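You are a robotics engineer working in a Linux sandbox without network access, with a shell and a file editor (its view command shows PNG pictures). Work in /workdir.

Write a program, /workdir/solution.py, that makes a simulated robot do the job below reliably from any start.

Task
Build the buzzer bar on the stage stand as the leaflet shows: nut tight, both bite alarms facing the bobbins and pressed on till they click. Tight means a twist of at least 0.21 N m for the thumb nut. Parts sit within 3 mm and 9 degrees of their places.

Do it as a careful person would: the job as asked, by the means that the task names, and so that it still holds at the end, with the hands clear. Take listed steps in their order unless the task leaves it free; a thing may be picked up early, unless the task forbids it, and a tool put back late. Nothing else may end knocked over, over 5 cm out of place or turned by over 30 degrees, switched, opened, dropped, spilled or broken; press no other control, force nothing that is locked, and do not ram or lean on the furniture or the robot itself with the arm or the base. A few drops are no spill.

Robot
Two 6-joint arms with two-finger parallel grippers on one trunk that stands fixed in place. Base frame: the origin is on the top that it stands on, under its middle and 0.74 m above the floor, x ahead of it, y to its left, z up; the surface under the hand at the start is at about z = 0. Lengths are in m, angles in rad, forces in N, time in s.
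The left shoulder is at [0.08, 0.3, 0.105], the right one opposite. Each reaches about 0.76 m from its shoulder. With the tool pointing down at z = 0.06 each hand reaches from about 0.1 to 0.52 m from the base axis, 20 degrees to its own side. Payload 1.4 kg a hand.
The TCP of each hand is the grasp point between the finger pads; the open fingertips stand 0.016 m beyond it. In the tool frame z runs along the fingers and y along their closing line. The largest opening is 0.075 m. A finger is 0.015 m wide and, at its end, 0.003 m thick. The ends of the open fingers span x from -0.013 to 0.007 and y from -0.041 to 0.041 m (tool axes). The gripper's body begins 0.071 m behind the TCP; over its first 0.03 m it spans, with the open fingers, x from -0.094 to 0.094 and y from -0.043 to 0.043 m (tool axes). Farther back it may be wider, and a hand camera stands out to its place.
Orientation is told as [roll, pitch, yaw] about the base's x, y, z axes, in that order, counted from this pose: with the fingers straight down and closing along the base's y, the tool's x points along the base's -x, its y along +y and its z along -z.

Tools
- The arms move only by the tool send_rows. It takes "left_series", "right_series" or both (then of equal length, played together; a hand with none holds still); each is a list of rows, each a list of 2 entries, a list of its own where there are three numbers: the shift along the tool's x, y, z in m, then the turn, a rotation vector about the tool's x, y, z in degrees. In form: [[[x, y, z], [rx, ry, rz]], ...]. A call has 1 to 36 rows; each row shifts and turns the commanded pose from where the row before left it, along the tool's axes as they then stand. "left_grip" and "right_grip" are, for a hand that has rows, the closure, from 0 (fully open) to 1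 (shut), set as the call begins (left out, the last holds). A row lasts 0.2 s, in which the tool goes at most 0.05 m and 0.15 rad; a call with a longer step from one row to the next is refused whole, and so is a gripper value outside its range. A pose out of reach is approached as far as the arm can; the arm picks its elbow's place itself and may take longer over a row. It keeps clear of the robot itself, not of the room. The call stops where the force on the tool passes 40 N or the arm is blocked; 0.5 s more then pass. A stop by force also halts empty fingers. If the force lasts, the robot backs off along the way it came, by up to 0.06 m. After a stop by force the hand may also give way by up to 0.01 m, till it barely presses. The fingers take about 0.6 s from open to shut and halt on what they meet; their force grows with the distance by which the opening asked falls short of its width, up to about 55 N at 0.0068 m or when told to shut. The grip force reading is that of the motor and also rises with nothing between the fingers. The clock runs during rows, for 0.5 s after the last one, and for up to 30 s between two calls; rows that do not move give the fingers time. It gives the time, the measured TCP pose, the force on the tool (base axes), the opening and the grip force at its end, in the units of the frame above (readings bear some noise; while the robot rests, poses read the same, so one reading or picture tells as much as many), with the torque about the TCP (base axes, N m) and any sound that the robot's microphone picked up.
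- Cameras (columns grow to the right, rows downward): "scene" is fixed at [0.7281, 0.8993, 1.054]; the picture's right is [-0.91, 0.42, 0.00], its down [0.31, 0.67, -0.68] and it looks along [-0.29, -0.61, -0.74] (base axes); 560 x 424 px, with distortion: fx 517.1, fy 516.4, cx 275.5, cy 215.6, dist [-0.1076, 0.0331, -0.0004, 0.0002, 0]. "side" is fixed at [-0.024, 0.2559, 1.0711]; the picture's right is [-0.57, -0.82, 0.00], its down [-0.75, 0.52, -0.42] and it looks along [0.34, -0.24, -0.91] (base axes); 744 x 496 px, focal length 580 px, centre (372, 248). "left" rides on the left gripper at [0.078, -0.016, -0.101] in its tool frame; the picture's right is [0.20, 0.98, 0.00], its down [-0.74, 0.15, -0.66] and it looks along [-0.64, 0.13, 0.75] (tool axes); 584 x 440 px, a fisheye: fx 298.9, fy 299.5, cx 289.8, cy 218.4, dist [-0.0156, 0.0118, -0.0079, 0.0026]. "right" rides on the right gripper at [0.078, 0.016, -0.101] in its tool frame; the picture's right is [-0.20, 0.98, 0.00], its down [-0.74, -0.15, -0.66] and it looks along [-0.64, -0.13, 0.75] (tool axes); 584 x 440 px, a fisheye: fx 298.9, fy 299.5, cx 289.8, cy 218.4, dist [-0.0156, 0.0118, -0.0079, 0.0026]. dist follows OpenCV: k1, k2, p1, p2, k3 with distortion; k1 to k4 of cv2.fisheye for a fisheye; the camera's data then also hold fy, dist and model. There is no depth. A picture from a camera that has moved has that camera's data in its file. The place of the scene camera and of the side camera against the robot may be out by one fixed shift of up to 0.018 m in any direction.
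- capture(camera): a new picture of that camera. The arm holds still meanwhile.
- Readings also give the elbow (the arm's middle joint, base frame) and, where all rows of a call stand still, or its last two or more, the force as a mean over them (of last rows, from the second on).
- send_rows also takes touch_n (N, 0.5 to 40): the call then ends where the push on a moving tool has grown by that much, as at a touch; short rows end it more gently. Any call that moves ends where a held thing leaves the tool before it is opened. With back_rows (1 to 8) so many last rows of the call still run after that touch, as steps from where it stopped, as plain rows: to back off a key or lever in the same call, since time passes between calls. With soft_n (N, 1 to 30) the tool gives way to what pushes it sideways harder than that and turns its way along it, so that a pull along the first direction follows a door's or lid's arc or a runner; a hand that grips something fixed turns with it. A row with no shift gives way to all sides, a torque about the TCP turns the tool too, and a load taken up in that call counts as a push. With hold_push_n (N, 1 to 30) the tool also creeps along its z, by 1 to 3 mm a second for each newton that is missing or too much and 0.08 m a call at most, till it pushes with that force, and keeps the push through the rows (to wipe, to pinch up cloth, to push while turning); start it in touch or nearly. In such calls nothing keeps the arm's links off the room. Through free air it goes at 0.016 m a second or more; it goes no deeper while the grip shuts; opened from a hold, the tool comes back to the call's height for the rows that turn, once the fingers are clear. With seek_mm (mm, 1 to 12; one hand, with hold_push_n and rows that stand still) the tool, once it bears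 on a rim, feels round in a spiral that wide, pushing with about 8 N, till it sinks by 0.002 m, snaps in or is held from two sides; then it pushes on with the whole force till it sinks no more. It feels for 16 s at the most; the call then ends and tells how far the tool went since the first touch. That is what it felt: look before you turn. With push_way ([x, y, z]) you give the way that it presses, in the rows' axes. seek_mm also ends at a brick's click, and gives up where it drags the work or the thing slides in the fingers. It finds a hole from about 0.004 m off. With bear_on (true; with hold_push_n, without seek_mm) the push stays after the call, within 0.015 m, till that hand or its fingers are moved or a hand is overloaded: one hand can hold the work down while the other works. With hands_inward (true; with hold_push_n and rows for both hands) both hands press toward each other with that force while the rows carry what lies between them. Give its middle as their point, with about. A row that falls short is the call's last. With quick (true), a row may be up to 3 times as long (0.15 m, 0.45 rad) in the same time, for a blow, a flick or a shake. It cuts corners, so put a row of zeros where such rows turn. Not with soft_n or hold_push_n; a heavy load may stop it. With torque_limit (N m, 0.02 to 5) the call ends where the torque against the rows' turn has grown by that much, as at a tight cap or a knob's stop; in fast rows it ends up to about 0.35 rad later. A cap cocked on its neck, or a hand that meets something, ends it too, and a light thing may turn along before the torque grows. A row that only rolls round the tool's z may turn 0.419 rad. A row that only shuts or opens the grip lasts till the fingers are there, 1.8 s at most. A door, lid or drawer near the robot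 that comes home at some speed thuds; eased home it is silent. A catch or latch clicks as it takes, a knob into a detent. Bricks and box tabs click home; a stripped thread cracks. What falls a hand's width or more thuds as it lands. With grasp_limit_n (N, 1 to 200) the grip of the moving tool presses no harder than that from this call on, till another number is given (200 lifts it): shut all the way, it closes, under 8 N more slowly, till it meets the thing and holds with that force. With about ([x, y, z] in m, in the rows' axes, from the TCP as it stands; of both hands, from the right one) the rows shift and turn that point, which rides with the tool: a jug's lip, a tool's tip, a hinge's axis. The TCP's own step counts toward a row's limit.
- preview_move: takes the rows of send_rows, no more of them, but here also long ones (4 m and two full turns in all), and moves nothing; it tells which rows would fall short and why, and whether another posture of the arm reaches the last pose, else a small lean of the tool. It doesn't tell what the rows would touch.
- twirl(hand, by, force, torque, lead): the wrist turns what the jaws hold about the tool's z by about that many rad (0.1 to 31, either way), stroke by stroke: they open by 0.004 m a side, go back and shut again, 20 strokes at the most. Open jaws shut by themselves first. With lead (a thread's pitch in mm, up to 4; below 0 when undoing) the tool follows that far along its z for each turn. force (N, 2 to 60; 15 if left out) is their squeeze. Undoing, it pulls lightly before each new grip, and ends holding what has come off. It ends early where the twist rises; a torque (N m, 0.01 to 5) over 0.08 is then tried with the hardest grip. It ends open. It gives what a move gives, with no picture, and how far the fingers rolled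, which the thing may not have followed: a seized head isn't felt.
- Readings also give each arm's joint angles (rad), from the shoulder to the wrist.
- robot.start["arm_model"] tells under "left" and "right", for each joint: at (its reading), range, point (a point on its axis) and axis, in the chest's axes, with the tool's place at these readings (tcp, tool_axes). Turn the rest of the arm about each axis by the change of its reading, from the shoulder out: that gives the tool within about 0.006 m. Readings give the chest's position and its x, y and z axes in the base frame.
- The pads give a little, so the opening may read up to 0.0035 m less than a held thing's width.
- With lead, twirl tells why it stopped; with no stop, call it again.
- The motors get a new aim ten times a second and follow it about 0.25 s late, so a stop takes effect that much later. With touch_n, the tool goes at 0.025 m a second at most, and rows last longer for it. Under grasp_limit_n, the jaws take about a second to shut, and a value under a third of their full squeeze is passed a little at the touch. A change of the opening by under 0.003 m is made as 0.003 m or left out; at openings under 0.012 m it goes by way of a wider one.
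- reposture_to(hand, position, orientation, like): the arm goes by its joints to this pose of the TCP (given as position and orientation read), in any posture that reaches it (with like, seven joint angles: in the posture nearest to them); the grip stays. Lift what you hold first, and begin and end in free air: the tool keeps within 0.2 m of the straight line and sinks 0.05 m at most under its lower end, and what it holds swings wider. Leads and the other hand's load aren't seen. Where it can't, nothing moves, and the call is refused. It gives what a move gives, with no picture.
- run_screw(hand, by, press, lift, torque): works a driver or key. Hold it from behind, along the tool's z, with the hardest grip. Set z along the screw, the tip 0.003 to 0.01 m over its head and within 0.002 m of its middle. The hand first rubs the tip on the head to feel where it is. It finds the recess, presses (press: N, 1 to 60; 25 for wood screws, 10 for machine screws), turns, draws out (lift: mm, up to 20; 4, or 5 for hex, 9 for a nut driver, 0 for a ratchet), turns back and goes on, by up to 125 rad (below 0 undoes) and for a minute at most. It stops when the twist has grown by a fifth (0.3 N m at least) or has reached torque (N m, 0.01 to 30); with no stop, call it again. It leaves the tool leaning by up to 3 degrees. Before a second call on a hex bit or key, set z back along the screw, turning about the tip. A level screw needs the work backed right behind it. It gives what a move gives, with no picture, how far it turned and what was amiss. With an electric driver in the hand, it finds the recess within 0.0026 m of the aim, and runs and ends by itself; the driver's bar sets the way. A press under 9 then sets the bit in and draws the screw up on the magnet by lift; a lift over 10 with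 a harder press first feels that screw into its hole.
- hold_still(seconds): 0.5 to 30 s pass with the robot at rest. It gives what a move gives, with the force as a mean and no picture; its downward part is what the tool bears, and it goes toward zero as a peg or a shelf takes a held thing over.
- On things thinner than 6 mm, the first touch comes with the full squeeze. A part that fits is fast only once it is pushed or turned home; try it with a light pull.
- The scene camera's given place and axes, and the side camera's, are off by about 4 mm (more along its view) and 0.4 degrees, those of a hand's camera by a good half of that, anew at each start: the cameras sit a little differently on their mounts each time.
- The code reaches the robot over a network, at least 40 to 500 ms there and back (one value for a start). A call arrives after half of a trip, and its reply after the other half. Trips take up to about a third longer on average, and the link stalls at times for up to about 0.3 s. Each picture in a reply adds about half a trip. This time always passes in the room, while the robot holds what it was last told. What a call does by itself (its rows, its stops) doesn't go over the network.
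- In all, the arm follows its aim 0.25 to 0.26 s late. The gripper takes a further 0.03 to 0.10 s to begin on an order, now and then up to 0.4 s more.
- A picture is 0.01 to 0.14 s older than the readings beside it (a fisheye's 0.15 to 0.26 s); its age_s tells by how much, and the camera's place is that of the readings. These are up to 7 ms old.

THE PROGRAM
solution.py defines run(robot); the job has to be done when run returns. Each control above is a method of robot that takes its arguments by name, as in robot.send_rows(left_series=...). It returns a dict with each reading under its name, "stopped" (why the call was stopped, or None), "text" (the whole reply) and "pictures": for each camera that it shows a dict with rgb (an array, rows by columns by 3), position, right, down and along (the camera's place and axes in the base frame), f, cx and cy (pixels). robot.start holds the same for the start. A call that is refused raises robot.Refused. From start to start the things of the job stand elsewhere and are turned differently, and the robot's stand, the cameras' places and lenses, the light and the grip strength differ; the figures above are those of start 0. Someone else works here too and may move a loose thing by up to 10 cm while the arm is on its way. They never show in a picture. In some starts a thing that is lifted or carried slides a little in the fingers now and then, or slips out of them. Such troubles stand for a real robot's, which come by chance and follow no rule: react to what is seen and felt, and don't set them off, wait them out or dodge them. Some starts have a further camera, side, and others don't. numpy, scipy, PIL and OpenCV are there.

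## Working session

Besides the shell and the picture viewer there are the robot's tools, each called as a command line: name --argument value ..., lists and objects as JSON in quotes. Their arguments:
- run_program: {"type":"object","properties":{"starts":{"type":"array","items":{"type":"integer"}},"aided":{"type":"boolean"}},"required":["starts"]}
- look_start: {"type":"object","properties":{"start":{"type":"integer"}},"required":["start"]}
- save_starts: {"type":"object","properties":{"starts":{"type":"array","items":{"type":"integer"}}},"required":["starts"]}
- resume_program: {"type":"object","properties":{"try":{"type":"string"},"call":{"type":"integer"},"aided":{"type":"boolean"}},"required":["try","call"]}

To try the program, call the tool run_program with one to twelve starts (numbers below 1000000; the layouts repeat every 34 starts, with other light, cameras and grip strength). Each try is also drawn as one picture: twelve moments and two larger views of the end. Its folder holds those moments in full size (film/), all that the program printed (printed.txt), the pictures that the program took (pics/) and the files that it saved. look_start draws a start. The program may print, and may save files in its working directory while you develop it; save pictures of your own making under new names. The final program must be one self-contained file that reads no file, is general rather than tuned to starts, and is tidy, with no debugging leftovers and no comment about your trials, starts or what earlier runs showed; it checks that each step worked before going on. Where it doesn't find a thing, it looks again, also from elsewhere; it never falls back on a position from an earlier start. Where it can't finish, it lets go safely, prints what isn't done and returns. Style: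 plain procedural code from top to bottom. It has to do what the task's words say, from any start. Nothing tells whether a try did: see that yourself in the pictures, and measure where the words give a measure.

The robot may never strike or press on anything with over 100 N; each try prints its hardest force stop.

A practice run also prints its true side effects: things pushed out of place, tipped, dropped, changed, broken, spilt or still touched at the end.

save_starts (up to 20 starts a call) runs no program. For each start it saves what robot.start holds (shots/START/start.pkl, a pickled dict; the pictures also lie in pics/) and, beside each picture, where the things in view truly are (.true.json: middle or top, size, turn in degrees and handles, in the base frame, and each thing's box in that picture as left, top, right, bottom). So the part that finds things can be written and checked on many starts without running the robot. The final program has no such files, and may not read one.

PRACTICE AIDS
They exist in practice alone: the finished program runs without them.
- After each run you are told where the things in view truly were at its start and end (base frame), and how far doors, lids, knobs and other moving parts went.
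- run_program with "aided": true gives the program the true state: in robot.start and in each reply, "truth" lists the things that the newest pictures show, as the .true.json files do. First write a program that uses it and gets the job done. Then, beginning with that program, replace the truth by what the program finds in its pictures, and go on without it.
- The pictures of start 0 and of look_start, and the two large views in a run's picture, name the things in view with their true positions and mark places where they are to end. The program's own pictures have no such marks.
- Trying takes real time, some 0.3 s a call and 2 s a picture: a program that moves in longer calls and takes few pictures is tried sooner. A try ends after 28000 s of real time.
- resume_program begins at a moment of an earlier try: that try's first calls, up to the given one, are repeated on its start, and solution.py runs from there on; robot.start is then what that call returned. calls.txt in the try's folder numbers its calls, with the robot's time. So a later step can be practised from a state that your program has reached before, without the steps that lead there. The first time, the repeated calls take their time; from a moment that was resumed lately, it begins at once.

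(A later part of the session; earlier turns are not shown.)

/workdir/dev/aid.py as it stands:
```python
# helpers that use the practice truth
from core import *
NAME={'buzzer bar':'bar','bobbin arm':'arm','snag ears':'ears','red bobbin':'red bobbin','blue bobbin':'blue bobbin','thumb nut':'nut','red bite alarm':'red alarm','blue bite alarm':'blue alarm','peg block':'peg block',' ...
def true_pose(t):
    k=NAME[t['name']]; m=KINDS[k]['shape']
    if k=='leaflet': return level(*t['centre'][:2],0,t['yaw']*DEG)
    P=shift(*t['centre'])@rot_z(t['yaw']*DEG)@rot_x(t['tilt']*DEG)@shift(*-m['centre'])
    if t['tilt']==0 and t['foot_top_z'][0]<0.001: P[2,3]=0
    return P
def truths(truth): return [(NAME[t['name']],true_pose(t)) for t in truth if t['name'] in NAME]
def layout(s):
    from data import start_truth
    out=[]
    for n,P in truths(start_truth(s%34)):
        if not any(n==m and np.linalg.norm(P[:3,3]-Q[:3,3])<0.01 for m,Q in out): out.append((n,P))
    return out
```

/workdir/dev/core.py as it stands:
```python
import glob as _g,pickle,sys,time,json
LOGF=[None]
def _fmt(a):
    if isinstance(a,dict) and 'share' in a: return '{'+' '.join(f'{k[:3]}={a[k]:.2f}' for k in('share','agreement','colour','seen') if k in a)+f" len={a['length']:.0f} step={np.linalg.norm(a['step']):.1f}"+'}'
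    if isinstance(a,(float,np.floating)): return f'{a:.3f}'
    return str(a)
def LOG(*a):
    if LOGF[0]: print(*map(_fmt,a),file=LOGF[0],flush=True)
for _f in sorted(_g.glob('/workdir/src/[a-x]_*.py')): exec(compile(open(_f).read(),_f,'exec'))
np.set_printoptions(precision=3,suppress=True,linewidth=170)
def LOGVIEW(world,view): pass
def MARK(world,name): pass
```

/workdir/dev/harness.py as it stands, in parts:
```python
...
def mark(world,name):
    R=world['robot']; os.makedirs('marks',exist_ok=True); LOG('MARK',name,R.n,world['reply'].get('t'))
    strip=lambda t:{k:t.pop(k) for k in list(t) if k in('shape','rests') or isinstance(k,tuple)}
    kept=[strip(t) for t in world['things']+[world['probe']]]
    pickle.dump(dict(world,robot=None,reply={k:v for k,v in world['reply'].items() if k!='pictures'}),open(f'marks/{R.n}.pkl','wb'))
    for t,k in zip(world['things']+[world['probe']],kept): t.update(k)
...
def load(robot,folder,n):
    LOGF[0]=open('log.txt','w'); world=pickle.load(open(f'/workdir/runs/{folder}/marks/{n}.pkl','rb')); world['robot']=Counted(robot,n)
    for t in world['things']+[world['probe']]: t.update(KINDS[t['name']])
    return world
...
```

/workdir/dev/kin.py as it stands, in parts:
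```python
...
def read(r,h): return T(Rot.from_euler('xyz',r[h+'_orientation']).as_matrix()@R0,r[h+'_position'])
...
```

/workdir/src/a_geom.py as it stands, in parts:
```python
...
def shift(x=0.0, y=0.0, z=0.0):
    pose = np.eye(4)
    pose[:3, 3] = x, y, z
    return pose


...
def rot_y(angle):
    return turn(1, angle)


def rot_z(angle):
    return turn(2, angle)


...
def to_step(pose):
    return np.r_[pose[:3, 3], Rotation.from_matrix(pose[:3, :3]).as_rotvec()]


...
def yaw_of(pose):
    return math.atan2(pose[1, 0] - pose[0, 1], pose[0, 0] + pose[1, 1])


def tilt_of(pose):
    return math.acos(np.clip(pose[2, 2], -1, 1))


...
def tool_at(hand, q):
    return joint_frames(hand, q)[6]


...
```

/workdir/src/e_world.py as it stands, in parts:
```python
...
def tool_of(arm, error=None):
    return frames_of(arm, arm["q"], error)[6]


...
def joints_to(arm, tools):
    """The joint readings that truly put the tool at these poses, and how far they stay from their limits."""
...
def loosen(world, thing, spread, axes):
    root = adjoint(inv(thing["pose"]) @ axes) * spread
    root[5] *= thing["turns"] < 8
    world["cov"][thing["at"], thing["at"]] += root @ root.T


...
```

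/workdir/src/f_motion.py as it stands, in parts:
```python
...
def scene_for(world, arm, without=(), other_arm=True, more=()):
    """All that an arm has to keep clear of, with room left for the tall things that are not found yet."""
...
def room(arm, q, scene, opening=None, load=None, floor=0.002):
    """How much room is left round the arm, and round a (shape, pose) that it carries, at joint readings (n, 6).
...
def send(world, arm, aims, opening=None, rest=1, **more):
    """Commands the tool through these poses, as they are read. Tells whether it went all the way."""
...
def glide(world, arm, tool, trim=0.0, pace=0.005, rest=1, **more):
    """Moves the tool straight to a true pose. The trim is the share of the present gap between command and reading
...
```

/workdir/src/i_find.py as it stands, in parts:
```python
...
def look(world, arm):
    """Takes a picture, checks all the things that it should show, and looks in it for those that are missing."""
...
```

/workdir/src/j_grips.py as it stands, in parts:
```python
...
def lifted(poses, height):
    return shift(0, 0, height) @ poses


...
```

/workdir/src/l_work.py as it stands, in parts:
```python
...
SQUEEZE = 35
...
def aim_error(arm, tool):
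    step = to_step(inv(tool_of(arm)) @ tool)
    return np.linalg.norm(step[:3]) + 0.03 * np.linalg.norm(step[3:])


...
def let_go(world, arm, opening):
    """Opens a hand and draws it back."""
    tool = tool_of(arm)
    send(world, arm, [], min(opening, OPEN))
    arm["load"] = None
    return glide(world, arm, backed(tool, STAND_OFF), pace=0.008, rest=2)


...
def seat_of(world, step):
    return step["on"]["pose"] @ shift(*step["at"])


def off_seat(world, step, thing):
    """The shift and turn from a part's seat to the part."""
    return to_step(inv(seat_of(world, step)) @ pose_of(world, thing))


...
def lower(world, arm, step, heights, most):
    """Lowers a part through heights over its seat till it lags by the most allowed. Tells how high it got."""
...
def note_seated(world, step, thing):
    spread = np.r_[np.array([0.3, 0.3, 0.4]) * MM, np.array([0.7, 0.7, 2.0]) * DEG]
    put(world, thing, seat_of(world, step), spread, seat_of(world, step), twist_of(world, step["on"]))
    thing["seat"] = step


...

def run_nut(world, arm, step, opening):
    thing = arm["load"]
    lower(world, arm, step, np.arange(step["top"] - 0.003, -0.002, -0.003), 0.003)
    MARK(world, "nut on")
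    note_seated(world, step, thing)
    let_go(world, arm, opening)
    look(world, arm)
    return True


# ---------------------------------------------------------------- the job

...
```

```bash
cd /workdir; ls runs/009_start0 runs/009_start0/film runs/009_start0/marks; tail -70 runs/009_start0/log.txt | cut -c1-200; tail -15 runs/009_start0/calls.txt | cut -c1-200; cat solution.py
```

```text
runs/009_start0:
calls.txt
film
film.png
log.txt
marks
pics
printed.txt
solution.py
views

runs/009_start0/film:
00_0s.png
01_15s.png
02_32s.png
03_54s.png
04_65s.png
05_77s.png
06_95s.png
07_106s.png
08_119s.png
09_133s.png
10_158s.png
11_176s.png

runs/009_start0/marks:
103.pkl
107.pkl
110.pkl
20.pkl
44.pkl
84.pkl
   seen blue alarm True 0.440 50.152 -0.063 {sha=0.67 agr=0.80 col=0.00 see=0.45 len=150 step=0.7}
   seen nut True 0.698 61.312 0.044 {sha=0.89 agr=0.92 col=0.00 see=0.66 len=162 step=0.7}
   seen peg block True 1.000 157.196 0.083 {sha=0.82 agr=0.26 col=0.00 see=1.00 len=542 step=0.9}
   seen peg block True 1.000 41.845 0.042 {sha=0.72 agr=0.79 col=0.00 see=1.00 len=56 step=2.8}
   seen ears True 0.680 68.074 0.009 {sha=0.90 agr=0.27 col=0.00 see=0.70 len=306 step=0.4}
   seen ears True 0.356 173.307 -0.136 {sha=0.70 agr=0.63 col=0.00 see=0.25 len=554 step=1.4}
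   seen leaflet True 0.173 104.638 0.095 {sha=0.97 agr=0.90 col=0.00 see=0.26 len=318 step=1.8}
   TRUTH nut abs [ 0.5   -5.317 -0.258] rel [-2.548 -0.359  0.723] tilt 0.200 0.000 dyaw 134.100
FIT nut 0.470
look 24 right
   seen stand True 1.000 163.827 0.143 {sha=0.87 agr=0.83 col=0.00 see=1.00 len=844 step=1.5}
   seen bar True 1.000 385.085 0.100 {sha=0.80 agr=0.68 col=0.00 see=1.00 len=1061 step=1.9}
   seen blue alarm True 1.000 96.425 0.105 {sha=0.84 agr=0.95 col=0.95 see=1.00 len=397 step=0.8}
   seen peg block True 0.263 45.457 0.017 {sha=0.70 agr=0.57 col=0.00 see=0.36 len=83 step=0.9}
   seen nut True 0.674 59.713 0.057 {sha=0.91 agr=0.97 col=0.00 see=0.65 len=162 step=0.2}
   seen red bobbin True 1.000 30.594 0.017 {sha=0.72 agr=0.45 col=0.83 see=1.00 len=189 step=0.6}
   seen peg block True 0.900 59.522 -0.004 {sha=0.68 agr=0.47 col=0.00 see=0.82 len=149 step=2.4}
   seen ears True 0.532 92.460 0.053 {sha=0.89 agr=0.76 col=0.00 see=0.51 len=369 step=0.4}
   seen arm True 1.000 38.473 0.064 {sha=0.63 agr=0.82 col=0.00 see=1.00 len=169 step=2.1}
   seen leaflet True 0.481 260.890 0.075 {sha=0.95 agr=0.89 col=0.00 see=0.46 len=421 step=2.3}
   TRUTH nut abs [ 4.221 -4.971 -0.758] rel [ 0.536 -0.113  0.058] tilt 0.500 0.000 dyaw 28.500
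lined [ 0.589  0.378 22.488  3.694  1.621  1.237]
look 25 right
   seen stand True 1.000 172.615 0.153 {sha=0.88 agr=0.82 col=0.00 see=1.00 len=902 step=1.2}
   seen bar True 1.000 408.455 0.099 {sha=0.80 agr=0.65 col=0.00 see=1.00 len=1134 step=1.2}
   seen blue alarm True 1.000 99.776 0.130 {sha=0.86 agr=0.93 col=0.95 see=1.00 len=405 step=0.9}
   seen nut True 0.674 59.620 0.053 {sha=0.90 agr=0.94 col=0.00 see=0.65 len=161 step=0.6}
   seen red bobbin True 1.000 31.356 0.045 {sha=0.76 agr=0.36 col=0.82 see=1.00 len=197 step=0.4}
   seen peg block True 0.225 37.120 0.007 {sha=0.69 agr=0.55 col=0.00 see=0.28 len=66 step=0.8}
   seen peg block True 0.825 57.673 -0.009 {sha=0.67 agr=0.54 col=0.00 see=0.77 len=135 step=2.3}
   seen ears True 0.372 85.712 0.010 {sha=0.85 agr=0.83 col=0.00 see=0.37 len=275 step=0.6}
   seen arm True 1.000 38.359 0.087 {sha=0.66 agr=0.81 col=0.00 see=1.00 len=168 step=1.4}
   seen leaflet True 0.481 264.607 0.067 {sha=0.95 agr=0.85 col=0.00 see=0.52 len=627 step=1.8}
   TRUTH nut abs [ 4.505 -5.039 -0.875] rel [ 0.695 -0.235 -0.095] tilt 0.400 0.000 dyaw 29.300
lined [-0.469  0.109 20.624  3.908  4.209  2.348]
look 26 right
   seen stand True 1.000 173.934 0.166 {sha=0.90 agr=0.83 col=0.00 see=1.00 len=935 step=1.7}
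   seen bar True 1.000 412.262 0.124 {sha=0.82 agr=0.64 col=0.00 see=1.00 len=1144 step=1.1}
   seen blue alarm True 1.000 100.102 0.122 {sha=0.85 agr=0.93 col=0.95 see=1.00 len=413 step=0.6}
   seen nut True 0.651 59.575 0.038 {sha=0.89 agr=0.93 col=0.00 see=0.65 len=161 step=0.3}
   seen red bobbin True 1.000 31.479 0.011 {sha=0.71 agr=0.50 col=0.90 see=1.00 len=195 step=1.5}
   seen peg block True 0.225 37.128 0.049 {sha=0.73 agr=0.55 col=0.00 see=0.29 len=68 step=0.7}
   seen peg block True 0.812 57.942 -0.004 {sha=0.68 agr=0.55 col=0.00 see=0.77 len=135 step=2.2}
   seen ears True 0.351 80.653 0.035 {sha=0.87 agr=0.80 col=0.00 see=0.35 len=262 step=0.6}
   seen arm True 1.000 38.373 0.079 {sha=0.65 agr=0.77 col=0.00 see=1.00 len=165 step=1.2}
   seen leaflet True 0.481 264.953 0.067 {sha=0.95 agr=0.86 col=0.00 see=0.52 len=628 step=1.7}
   TRUTH nut abs [ 3.889 -5.615 -1.08 ] rel [ 0.125 -0.773 -0.319] tilt 0.300 0.000 dyaw 29.300
lined [-0.776  0.093 18.681 -2.803 -0.145  4.429]
lined [ 0.578 -0.862 18.261  2.043 -2.811 -4.667]
lined [-0.464  0.979 17.984  1.422 -0.931 -5.263]
lined [-0.037 -0.203 17.102 -2.152 -3.827  1.084]
MARK lined 103 165.800
lower 13.600 [-0.066 -0.302 13.529 -2.723 -1.947  1.509] [1.3, 1.1, 0.8] None
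lower 10.600 [-0.484 -0.205  9.243 -4.246 -0.322  1.937] [2.2, 2.4, 1.6] None
lower 7.600 [-0.217 -0.169  8.772 -1.6    1.38   0.188] [4.9, 6.4, 6.5] None
lower 4.600 [-0.872 -0.814  8.286  1.788  4.22   0.724] [4.1, 4.0, 11.8] None
MARK nut on 107 170.800
look 27 right
   seen stand True 1.000 154.272 0.135 {sha=0.86 agr=0.80 col=0.00 see=1.00 len=795 step=2.0}
   seen bar True 1.000 357.478 0.099 {sha=0.80 agr=0.71 col=0.00 see=1.00 len=987 step=1.0}
   seen blue alarm True 1.000 92.860 0.130 {sha=0.86 agr=0.94 col=0.95 see=1.00 len=385 step=0.7}
   vague nut True 1.000 52.951 -0.492 {sha=0.36 agr=0.57 col=0.00 see=1.00 len=199 step=1.0}
   seen red bobbin True 1.000 29.445 -0.017 {sha=0.73 agr=0.28 col=0.83 see=1.00 len=187 step=1.3}
   vague blue bobbin True 1.000 35.737 -1.259 {sha=0.00 agr=-1.00 col=0.00 see=1.00 len=20 step=0.0}
   seen peg block True 0.275 45.218 0.029 {sha=0.71 agr=0.64 col=0.00 see=0.37 len=85 step=0.7}
   seen peg block True 0.925 58.272 0.028 {sha=0.71 agr=0.49 col=0.00 see=0.91 len=154 step=2.2}
   seen ears True 0.652 104.225 0.063 {sha=0.90 agr=0.71 col=0.00 see=0.62 len=421 step=0.7}
   seen arm True 1.000 38.069 0.092 {sha=0.66 agr=0.74 col=0.00 see=1.00 len=161 step=1.5}
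   seen leaflet True 0.596 273.594 0.082 {sha=0.96 agr=0.90 col=0.00 see=0.58 len=526 step=1.7}
MARK end 110 175.300
96 157.7 s send_rows
97 158.0 s capture
98 159.9 s send_rows
99 160.3 s capture
100 162.0 s send_rows
101 163.4 s send_rows
102 164.6 s send_rows
103 165.8 s send_rows
104 167.1 s send_rows
105 168.3 s send_rows
106 169.6 s send_rows
107 170.8 s send_rows
108 172.9 s send_rows
109 175.3 s send_rows
110 175.7 s capture
import sys; sys.path.insert(0,'/workdir/dev')
from harness import *
def run(robot):
    job(begin(robot),2)
```

View /workdir/runs/009_start0/film.png

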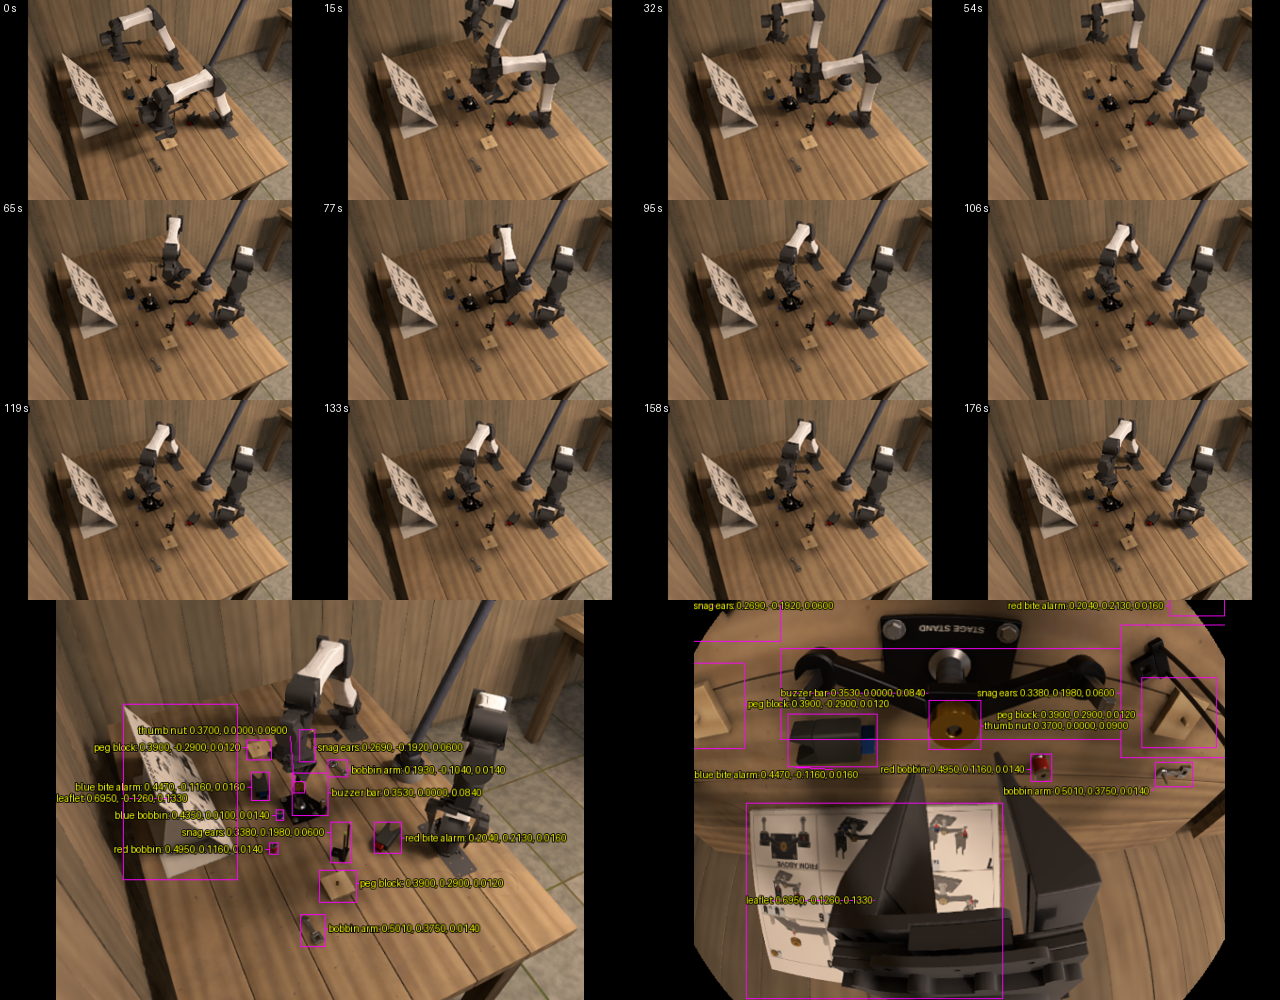

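```bash
cd /workdir; ls -ld --time-style=full-iso runs/007_start*/printed.txt | awk '{print $7,$9}' | head -12; cat > /tmp/e.py <<'E'
import sys; sys.path.insert(0,'/workdir/dev')
from harness import *
w=pickle.load(open('/workdir/runs/009_start0/marks/107.pkl','rb'))
for t in w['things']+[w['probe']]: t.update(KINDS[t['name']])
arm=w['arms']['right']; step=w['steps'][1]; thing=step['part']
print(tilt_of(tool_of(arm)@DOWN)/DEG, arm['q'], arm['error'][:6]/DEG)
yaws=np.arange(-31,32)*0.1
for a in w['arms'].values():
  scene=scene_for(w,a,[thing],other_arm=False)
  for g in GRIPS['nut']:
    tools=seat_of(w,step)@shift(0,0,0.002)@rot_z(yaws)@g['pose']
    q,m=joints_to(a,tools); r=room(a,q,scene,0.045)
    print(a['hand'],round(tilt_of(g['pose']@DOWN)/DEG),''.join('#' if mm>0.06 and rr>0.002 else 'o' if mm>0.06 else '.' for mm,rr in zip(m,r)))
E
python3 /tmp/e.py
```

```text
23:47:23.017705072 runs/007_start104/printed.txt
23:47:55.525706443 runs/007_start105/printed.txt
23:47:58.057706550 runs/007_start107/printed.txt
23:46:58.425704035 runs/007_start111/printed.txt
23:47:29.489705345 runs/007_start112/printed.txt
23:47:52.617706320 runs/007_start114/printed.txt
23:47:59.889706627 runs/007_start115/printed.txt
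23:46:56.645703960 runs/007_start116/printed.txt
23:47:02.401704202 runs/007_start129/printed.txt
23:47:22.313705042 runs/007_start132/printed.txt
23:47:27.953705280 runs/007_start133/printed.txt
23:47:00.349704116 runs/007_start134/printed.txt
15.156428535565341 [0.769 0.552 1.187 1.162 0.112 0.507] [-0.312  0.517 -0.291  0.717  0.385 -0.716]
left 45 .................####oo.................................####oo.
left 40 .................####oo.................................####oo.
left 35 .................##oo#o.................................#####o.
left 30 ..................oooooo...............................######o.
left 25 ..................oooo##...............................#######.
left 20 ..................ooooo#...............................#######.
left 15 ..................ooooo#...............................######..
left 10 ..................oooooo#.............................#######..
left 5 ...................oooo##............................########..
left 0 ...................oooo####.........................#########..
left 5 ...................ooo####################oooo##oooo########...
left 10 ......................####################oooo##oooo######.....
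left 15 .......................###################oooo##oooo####.......
left 20 ........................##################oooo##ooooo###.......
left 25 ........................##################ooo####oooo##........
left 30 ........................##################oo######ooo##........
left 35 ........................##################o########o###........
left 40 .........................#############################.........
left 45 .........................#############################.........
right 45 .........o####...................oo###.........................
right 40 ........oo####...................o#####........................
right 35 ........oo#o##...................o#####........................
right 30 ........ooooo#...................######........................
right 25 ........#ooooo...................######........................
right 20 .......##ooooo...................#######.......................
right 15 .......#oooooo...................#######.......................
right 10 .......#oooooo....................######.......................
right 5 ......##ooooo.....................#######......................
right 0 ....####ooooo.....................########o....................
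right 5 ##########ooo.....................########oooo##oooo###########
right 10 ##########..........................######oooo##oooo###########
right 15 #########.............................####oooo##oooo###########
right 20 ########...............................###oooo##ooooo##########
right 25 ########...............................###ooo####oooo##########
right 30 #######................................###oo######ooo##########
right 35 #######.................................##o########o###########
right 40 #######.................................#######################
right 45 #######.................................#######################
```

```bash
cd /workdir; python3 - <<'E'
import re
s=open('src/l_work.py').read()
a=s.index('def run_nut'); b=s.index('# ---------------------------------------------------------------- the job')
new='''def nut_sweep(world, arm, step):
    """The tool poses, told from the nut's seat, of the longest stroke that an arm can turn it clockwise."""
    scene, yaws, best = scene_for(world, arm, [step["part"]]), np.arange(63, -63, -1) * 0.1, (0, None)
    for grip in GRIPS["nut"]:
        tools = shift(0, 0, 0.003) @ rot_z(yaws) @ grip["pose"]
        q, margin = joints_to(arm, seat_of(world, step) @ tools)
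        free = np.flatnonzero((margin > 0.1) & (room(arm, q, scene, NUT_OPENING) > 0.001))
        run = max(np.split(free, np.flatnonzero(np.diff(free) > 1) + 1), key=len)[:31]
        best = max(best, (len(run) - 25 * grip["effort"], tools[run]), key=lambda offer: offer[0])
    return best[1]


def sweep(world, arm, tools, opening, **more):
    """Sets the opening and then takes the tool through true poses."""
    aims = tool_at(arm["hand"], joints_to(arm, tools)[0])
    return send(world, arm, [arm["aim"]] * 3 + list(aims), opening, **more)


NUT_OPENING = 0.046


def run_nut(world, arm, step, opening):
    thing = arm["load"]
    lower(world, arm, step, np.arange(step["top"] - 0.003, -0.002, -0.003), 0.003)
    MARK(world, "nut on")
    note_seated(world, step, thing)
    let_go(world, arm, opening)
    look(world, arm)
    return True


'''
open('src/l_work.py','w').write(s[:a]+new+s[b:])
E
cat > solution.py <<'E'
import sys; sys.path.insert(0,'/workdir/dev')
from harness import *
def run(robot):
    world=load(robot,'009_start0',107)
    arm=world['arms']['right']; step=world['steps'][1]; thing=step['part']
    h=off_seat(world,step,thing)[2]
    note_seated(world,step,thing); thing['pose']=thing['pose']@shift(0,0,h)
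    let_go(world,arm,NUT_OPENING); look(world,arm)
    tools=nut_sweep(world,arm,step); LOG(len(tools),tilt_of(tools[0]@DOWN)/DEG)
    S=seat_of(world,step)
    go(world,arm,joints_to(arm,lifted(S@tools[0],0.03))[0],NUT_OPENING); look(world,arm)
    glide(world,arm,seat_of(world,step)@tools[0])
    for k in range(30):
        loosen(world,thing,np.r_[0,0,0.001,0,0,0],thing['pose']); look(world,arm)
        T=[t for t in world['robot'].truth if t['name']=='thumb nut']
        LOG('NUT',k,off_seat(world,step,thing)*1000,T and (T[0]['centre'],T[0]['yaw']))
        S=seat_of(world,step)
        LOG('err',to_step(inv(S@tools[0])@tool_of(arm))*1000)
        send(world,arm,[],0.0,grasp_limit_n=SQUEEZE)
        r=world['reply']; LOG('closed',arm['opening'],r['right_ft_force'],r['right_ft_torque'])
        ok=send(world,arm,tool_at('right',joints_to(arm,S@tools[1:])[0]),torque_limit=0.3)
        r=world['reply']; LOG('turned',ok,r['t'],r['right_ft_force'],r['right_ft_torque'],to_step(inv(S@tools[-1])@tool_of(arm))*1000,[k for k in r if 'sound' in k])
        if k==0: LOG(r['text'])
        if not ok and off_seat(world,step,thing)[2]<0.002:
            mark(world,'tight'); break
        here=np.argmin([aim_error(arm,S@t) for t in tools])
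        sweep(world,arm,S@tools[here::-1],NUT_OPENING,rest=2)
    let_go(world,arm,NUT_OPENING); look(world,arm)
    mark(world,'end')
E
```

```text
(no output)
```

resume_program --try "009_start0" --call 107 --aided true

```text
start 0: the program ran to its end; ended at 421 s after 64 calls; force stops 0; side effects: none; picture: runs/010_start0/film.png
truly, at the start (base frame, m): buzzer bar middle [0.167, 0.053, 0.022], turned 3.0 degrees; bobbin arm middle [0.501, 0.375, 0.014], turned 7.0 degrees; snag ears middle [0.338, 0.198, 0.06], turned 47.0 degrees; red bobbin middle [0.495, 0.116, 0.014], turned -162.0 degrees; bobbin arm middle [0.193, -0.104, 0.014], turned -167.0 degrees; snag ears middle [0.269, -0.192, 0.06], turned 121.0 degrees; blue bobbin middle [0.435, 0.01, 0.014], turned 64.0 degrees; thumb nut middle [0.36, -0.207, 0.006], turned -91.0 degrees; red bite alarm middle [0.204, 0.213, 0.016], turned -63.0 degrees; blue bite alarm middle [0.447, -0.116, 0.016], turned -9.0 degrees; peg block middle [0.39, -0.29, 0.012], turned -90.0 degrees; peg block middle [0.39, 0.29, 0.012], turned -90.0 degrees; leaflet middle [0.695, -0.126, 0.133], turned -88.0 degrees
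truly, at the end (base frame, m): buzzer bar middle [0.355, 0.0, 0.084], turned -90.0 degrees; bobbin arm middle [0.501, 0.375, 0.014], turned 7.0 degrees; snag ears middle [0.338, 0.198, 0.06], turned 47.0 degrees; red bobbin middle [0.495, 0.116, 0.014], turned -162.0 degrees; bobbin arm middle [0.193, -0.104, 0.014], turned -167.0 degrees; snag ears middle [0.269, -0.192, 0.06], turned 121.0 degrees; blue bobbin middle [0.435, 0.01, 0.014], turned 64.0 degrees; thumb nut middle [0.37, 0.0, 0.082], turned -117.0 degrees; red bite alarm middle [0.204, 0.213, 0.016], turned -63.0 degrees; blue bite alarm middle [0.447, -0.116, 0.016], turned -9.0 degrees; peg block middle [0.39, 0.29, 0.012], turned -90.0 degrees; leaflet middle [0.695, -0.126, 0.133], turned -88.0 degrees; peg block middle [0.39, -0.29, 0.012], turned -90.0 degrees
```

```bash
cd /workdir; grep -v '^   \|^look' runs/010_start0/log.txt | cut -c1-330 | head -120
```

```text
31 5.000
HALT t: 180.8
left_position: [0.2029, 0.423, 0.265]
left_orientation: [0.003, -0.59, 0.7]
left_ft_force: [0.7, -0.5, 0.4]
left_ft_torque: [-0.04, 0.05, 0.03]
left_grip_width: 0.0749
left_finger_force: 0.1
left_joint angles: [-0.712, -0.508, 0.0, 1.663, 1.396, 1.567, -0.01]
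left_elbow: [-0.022, 0.2289, 0.336]
right_position: [0.3767, -0.0066, 0.1289]
right_orientation: [-0.023, -0.075, 2.508]
right_ft_force: [5.8, 6.0, 3.3]
right_ft_torque: [-0.03, 0.01, 0.0]
right_grip_width: 0.0464
right_finger_force: 0.0
right_joint angles: [0.819, 0.628, 0.0, 0.969, 1.529, 1.492, -1.689]
right_elbow: [0.1802, -0.1721, 0.3188]
right hand out of reach, approached as far as the arm can: row 18 (row 18: joint 4 at its end (1 is at the shoulder); short by 0.002 m and 0.07 rad)
right joints allow a turn about the tool's z of: [0.0, -0.349]
chest position: [0.0001, 0.0, 0.1051]
chest axes: [[1.0, 0.0, 0.0], [0.0, 1.0, 0.0], [0.0, 0.0, 1.0]]
NUT 0 [ 0.069  0.017  9.114 -0.717 -0.11  -0.   ] ([0.37, 0.0, 0.09], -120.0)
err [ 0.356 -0.16  -1.8   -0.396 -4.512  1.797]
closed 0.029 [3.4, 3.1, 2.8] [-0.07, 0.22, -0.02]
turned True 193.300 [6.8, 4.6, 4.3] [0.09, -0.11, 0.05] [  0.122  -0.342  -1.795  -6.884   6.159 -13.929] []
t: 193.3
left_position: [0.2029, 0.423, 0.265]
left_orientation: [0.003, -0.59, 0.7]
left_ft_force: [-0.2, -0.4, 0.5]
left_ft_torque: [0.0, 0.0, 0.0]
left_grip_width: 0.0749
left_finger_force: 0.0
left_joint angles: [-0.712, -0.508, 0.0, 1.663, 1.396, 1.567, -0.01]
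left_elbow: [-0.022, 0.2289, 0.336]
right_position: [0.3694, 0.0011, 0.0998]
right_orientation: [0.023, -0.07, -0.272]
right_ft_force: [6.8, 4.6, 4.3]
right_ft_torque: [0.09, -0.11, 0.05]
right_grip_width: 0.0289
right_finger_force: 32.1
right_joint angles: [0.705, 0.707, 0.0, 0.956, 1.419, 1.616, 0.976]
right_elbow: [0.206, -0.1759, 0.306]
right joints allow a turn about the tool's z of: [1.047, -3.142]
chest position: [0.0001, 0.0, 0.1051]
chest axes: [[1.0, 0.0, 0.0], [0.0, 1.0, 0.0], [0.0, 0.0, 1.0]]
NUT 1 [ 0.064  0.013  8.795 -1.82   0.237 -0.001] ([0.37, 0.0, 0.089], 68.0)
err [ 0.209 -0.735  0.631  0.499 -7.399  2.118]
closed 0.029 [-3.9, -4.0, -0.2] [0.13, -0.16, 0.03]
turned True 210.900 [7.7, 6.3, 4.5] [-0.13, 0.17, 0.08] [ 0.03  -0.738 -0.669 -6.065  1.136 -4.991] []
NUT 2 [ 0.07   0.004  8.16  -3.14  -0.393  0.   ] ([0.37, 0.0, 0.088], -102.0)
err [ 0.121 -1.164  0.187  1.364 -8.376 -1.423]
closed 0.029 [4.4, 4.0, 0.9] [-0.15, 0.08, -0.01]
turned True 229.000 [-9.1, -7.8, -1.4] [0.17, -0.18, 0.09] [ 1.771 -0.422  0.915 -1.2    5.486 -9.047] []
NUT 3 [ 0.078 -0.008  7.573 -3.885 -1.612  0.003] ([0.37, 0.0, 0.088], 88.0)
err [-0.305 -2.977 -0.504  1.374 -5.933  2.487]
closed 0.029 [-4.2, -6.8, 0.8] [0.01, -0.09, 0.02]
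turned True 247.300 [-0.7, -2.0, 0.0] [0.23, -0.2, 0.02] [  0.777   0.115  -0.573   6.515   1.856 -12.055] []
NUT 4 [ 0.071 -0.025  7.089 -2.474 -1.576  0.004] ([0.37, 0.0, 0.087], -83.0)
err [ 0.277 -4.    -1.169  3.772 -4.371  3.134]
closed 0.029 [-4.0, -4.2, -0.1] [0.19, -0.18, 0.05]
turned True 264.900 [1.1, -0.1, 0.1] [-0.05, 0.0, 0.07] [  1.639   0.249  -0.812   9.41    5.123 -12.028] []
NUT 5 [ 0.089 -0.042  6.359 -1.135 -1.701  0.006] ([0.37, 0.0, 0.087], 106.0)
err [-0.706 -4.817 -1.616  3.296 -3.249 -1.133]
closed 0.029 [-3.5, -4.0, -0.8] [0.02, -0.12, 0.02]
turned True 282.500 [9.2, 5.9, 2.3] [-0.1, 0.22, 0.09] [ 1.559  1.038 -1.171  6.622  0.268 -9.083] []
NUT 6 [ 0.079 -0.047  5.935  0.636 -2.112  0.007] ([0.37, 0.0, 0.086], -64.0)
err [-2.379 -3.389 -0.341  1.646 -3.813 -0.356]
closed 0.029 [-4.8, -4.4, 0.7] [0.24, -0.23, 0.01]
turned True 300.500 [3.2, 1.0, 1.5] [0.13, -0.12, 0.04] [ -0.071   0.752  -1.213   9.133  -4.473 -15.112] []
NUT 7 [ 0.082 -0.063  5.112  0.596 -1.809  0.007] ([0.37, 0.0, 0.085], 122.0)
err [-1.763 -3.361 -0.409  1.664 -6.523  6.476]
closed 0.029 [-2.7, -3.4, -0.9] [0.05, -0.07, -0.03]
turned True 318.400 [1.6, 0.6, 0.4] [0.01, 0.09, 0.07] [  0.981   0.668  -0.596  10.69   -6.338 -19.041] []
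NUT 8 [ 0.091 -0.077  4.404  0.255 -2.082  0.007] ([0.37, 0.0, 0.085], -49.0)
err [-2.432 -3.476 -0.918  2.151 -5.385 -1.146]
closed 0.029 [-0.4, -1.7, 0.0] [-0.03, -0.08, 0.02]
turned True 336.100 [4.8, 1.8, 3.5] [-0.1, 0.06, 0.08] [  1.11    0.987  -0.718   5.62  -16.437  -7.279] []
NUT 9 [ 0.143 -0.101  3.737 -0.194 -0.702  0.007] ([0.37, 0.0, 0.084], 141.0)
err [-3.559 -2.016 -0.72   4.592 -4.841  2.078]
closed 0.028 [2.8, 4.2, 3.9] [-0.14, 0.17, -0.01]
turned True 353.700 [5.9, 2.9, 2.9] [-0.29, 0.09, 0.07] [ -0.418   0.721  -0.582   3.918 -24.862  -9.34 ] []
NUT 10 [ 0.173 -0.155  3.285  0.341 -0.471  0.006] ([0.37, 0.0, 0.084], -30.0)
err [-4.444 -1.879  0.261  5.264 -1.063  3.119]
closed 0.029 [3.3, 3.5, 1.0] [-0.1, -0.03, -0.05]
turned True 371.600 [7.1, 2.1, 3.7] [-0.06, 0.12, 0.11] [ -1.405   0.836  -0.498   4.584 -41.001  -9.37 ] []
NUT 11 [ 0.196 -0.196  2.59   0.284  0.167  0.006] ([0.37, 0.0, 0.083], 153.0)
err [-6.184 -2.138 -1.456  5.735 -0.5    1.872]
closed 0.029 [-2.3, -2.4, 0.8] [-0.12, 0.06, 0.01]
turned True 389.200 [7.1, 1.5, 2.9] [-0.07, -0.08, 0.07] [ -2.784   0.551   0.115   8.09  -45.862 -10.313] []
NUT 12 [ 0.175 -0.215  2.17   0.418  0.093  0.006] ([0.37, 0.0, 0.082], -21.0)
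err [-6.634 -1.206 -0.345  3.787 -1.693  6.247]
closed 0.029 [-5.8, -4.7, 0.5] [0.18, -0.14, 0.01]
HALT t: 405.3
left_position: [0.203, 0.4231, 0.2651]
left_orientation: [0.003, -0.59, 0.7]
left_ft_force: [0.1, -0.7, 0.2]
left_ft_torque: [0.02, -0.02, 0.03]
left_grip_width: 0.0749
left_finger_force: 0.1
left_joint angles: [-0.712, -0.508, 0.0, 1.663, 1.396, 1.567, -0.01]
left_elbow: [-0.022, 0.2289, 0.336]
right_position: [0.3725, 0.0059, 0.0995]
right_orientation: [-0.005, -0.127, 0.759]
right_ft_force: [3.2, 2.9, 2.3]
right_ft_torque: [-0.01, -0.06, -0.08]
right_grip_width: 0.0285
right_finger_force: 30.3
right_joint angles: [0.775, 0.763, 0.0, 0.859, 1.393, 1.578, 0.016]
right_elbow: [0.2051, -0.1579, 0.296]
right joints allow a turn about the tool's z of: [2.094, -2.094]
chest position: [0.0001, 0.0, 0.1051]
chest axes: [[1.0, 0.0, 0.0], [0.0, 1.0, 0.0], [0.0, 0.0, 1.0]]
stopped in row 21 (right hand): the torque grew by the amount asked; the commanded pose is now the measured one
turned False 405.300 [3.2, 2.9, 2.3] [-0.01, -0.06, -0.08] [   -1.556     5.694    -1.223   -86.633   -42.135 -1039.28 ] []
NUT 13 [ 0.189 -0.246  1.757  0.334  0.791  0.007] ([0.37, 0.0, 0.082], -116.0)
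err [-0.626  0.942  0.405 -1.218 -3.523 -6.659]
closed 0.029 [-8.2, -7.5, -0.6] [0.3, -0.21, 0.1]
HALT t: 416.7
left_position: [0.203, 0.4231, 0.2651]
```

```bash
cd /workdir; sed -n 116,126p runs/010_start0/calls.txt; tail -12 runs/010_start0/log.txt | grep -v '^   ' | cut -c1-250
cat > solution.py <<'E'
import sys; sys.path.insert(0,'/workdir/dev')
from harness import *
def run(robot):
    world=load(robot,'009_start0',107)
    arm=world['arms']['right']; step=world['steps'][1]; thing=step['part']
    h=off_seat(world,step,thing)[2]
    note_seated(world,step,thing); thing['pose']=thing['pose']@shift(0,0,h)
    let_go(world,arm,NUT_OPENING)
    S=lifted(seat_of(world,step),0.05)
    tools=S@rot_z(np.arange(31)*-0.1)@rot_z(-2.0-yaw_of(S)+4.5)@rot_y(-0.0)@GRIPS['nut'][13]['pose']
    tools=max((S@rot_z(np.arange(31)*-0.1+a)@GRIPS['nut'][13]['pose'] for a in np.arange(0,6.3,0.1)),key=lambda T:joints_to(arm,T)[1].min())
    LOG(joints_to(arm,tools)[1].min())
    go(world,arm,joints_to(arm,tools[0])[0],NUT_OPENING)
    aims=tool_at('right',joints_to(arm,tools)[0])
    def rep(n):
        LOG(n,world['reply']['t'],(arm['read'][:3,3]-arm['aim'][:3,3])*1000,to_step(inv(arm['aim'])@arm['read'])[3:]*1000)
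    rep('start')
    for mode in ('plain','torque','close'):
        for k in range(3):
            if mode=='close': send(world,arm,[],0.0,grasp_limit_n=SQUEEZE); rep('closed')
            send(world,arm,aims[1:],**(dict(torque_limit=0.3) if mode=='torque' else {})); rep(mode+' fwd')
            send(world,arm,aims[::-1],NUT_OPENING); rep(mode+' back')
E
```

```text
116 193.3 s send_rows
117 201.6 s send_rows
118 201.9 s capture
119 203.9 s send_rows
120 210.9 s send_rows
121 219.6 s send_rows
122 219.9 s capture
123 222.0 s send_rows
124 229.0 s send_rows
125 237.7 s send_rows
126 238.0 s capture
look 43 right
MARK end 171 420.600
```

resume_program --try "009_start0" --call 107

```text
start 0: the program ran to its end; ended at 281 s after 29 calls; force stops 0; side effects: none; picture: runs/011_start0/film.png
truly, at the start (base frame, m): buzzer bar middle [0.167, 0.053, 0.022], turned 3.0 degrees; bobbin arm middle [0.501, 0.375, 0.014], turned 7.0 degrees; snag ears middle [0.338, 0.198, 0.06], turned 47.0 degrees; red bobbin middle [0.495, 0.116, 0.014], turned -162.0 degrees; bobbin arm middle [0.193, -0.104, 0.014], turned -167.0 degrees; snag ears middle [0.269, -0.192, 0.06], turned 121.0 degrees; blue bobbin middle [0.435, 0.01, 0.014], turned 64.0 degrees; thumb nut middle [0.36, -0.207, 0.006], turned -91.0 degrees; red bite alarm middle [0.204, 0.213, 0.016], turned -63.0 degrees; blue bite alarm middle [0.447, -0.116, 0.016], turned -9.0 degrees; peg block middle [0.39, -0.29, 0.012], turned -90.0 degrees; peg block middle [0.39, 0.29, 0.012], turned -90.0 degrees; leaflet middle [0.695, -0.126, 0.133], turned -88.0 degrees
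truly, at the end (base frame, m): buzzer bar middle [0.353, 0.0, 0.084], turned -90.0 degrees; bobbin arm middle [0.501, 0.375, 0.014], turned 7.0 degrees; snag ears middle [0.338, 0.198, 0.06], turned 47.0 degrees; red bobbin middle [0.495, 0.116, 0.014], turned -162.0 degrees; bobbin arm middle [0.193, -0.104, 0.014], turned -167.0 degrees; snag ears middle [0.269, -0.192, 0.06], turned 121.0 degrees; blue bobbin middle [0.435, 0.01, 0.014], turned 64.0 degrees; thumb nut middle [0.37, 0.0, 0.09], turned -120.0 degrees; red bite alarm middle [0.204, 0.213, 0.016], turned -63.0 degrees; blue bite alarm middle [0.447, -0.116, 0.016], turned -9.0 degrees; peg block middle [0.39, -0.29, 0.012], turned -90.0 degrees; peg block middle [0.39, 0.29, 0.012], turned -90.0 degrees; leaflet middle [0.695, -0.126, 0.133], turned -88.0 degrees
```

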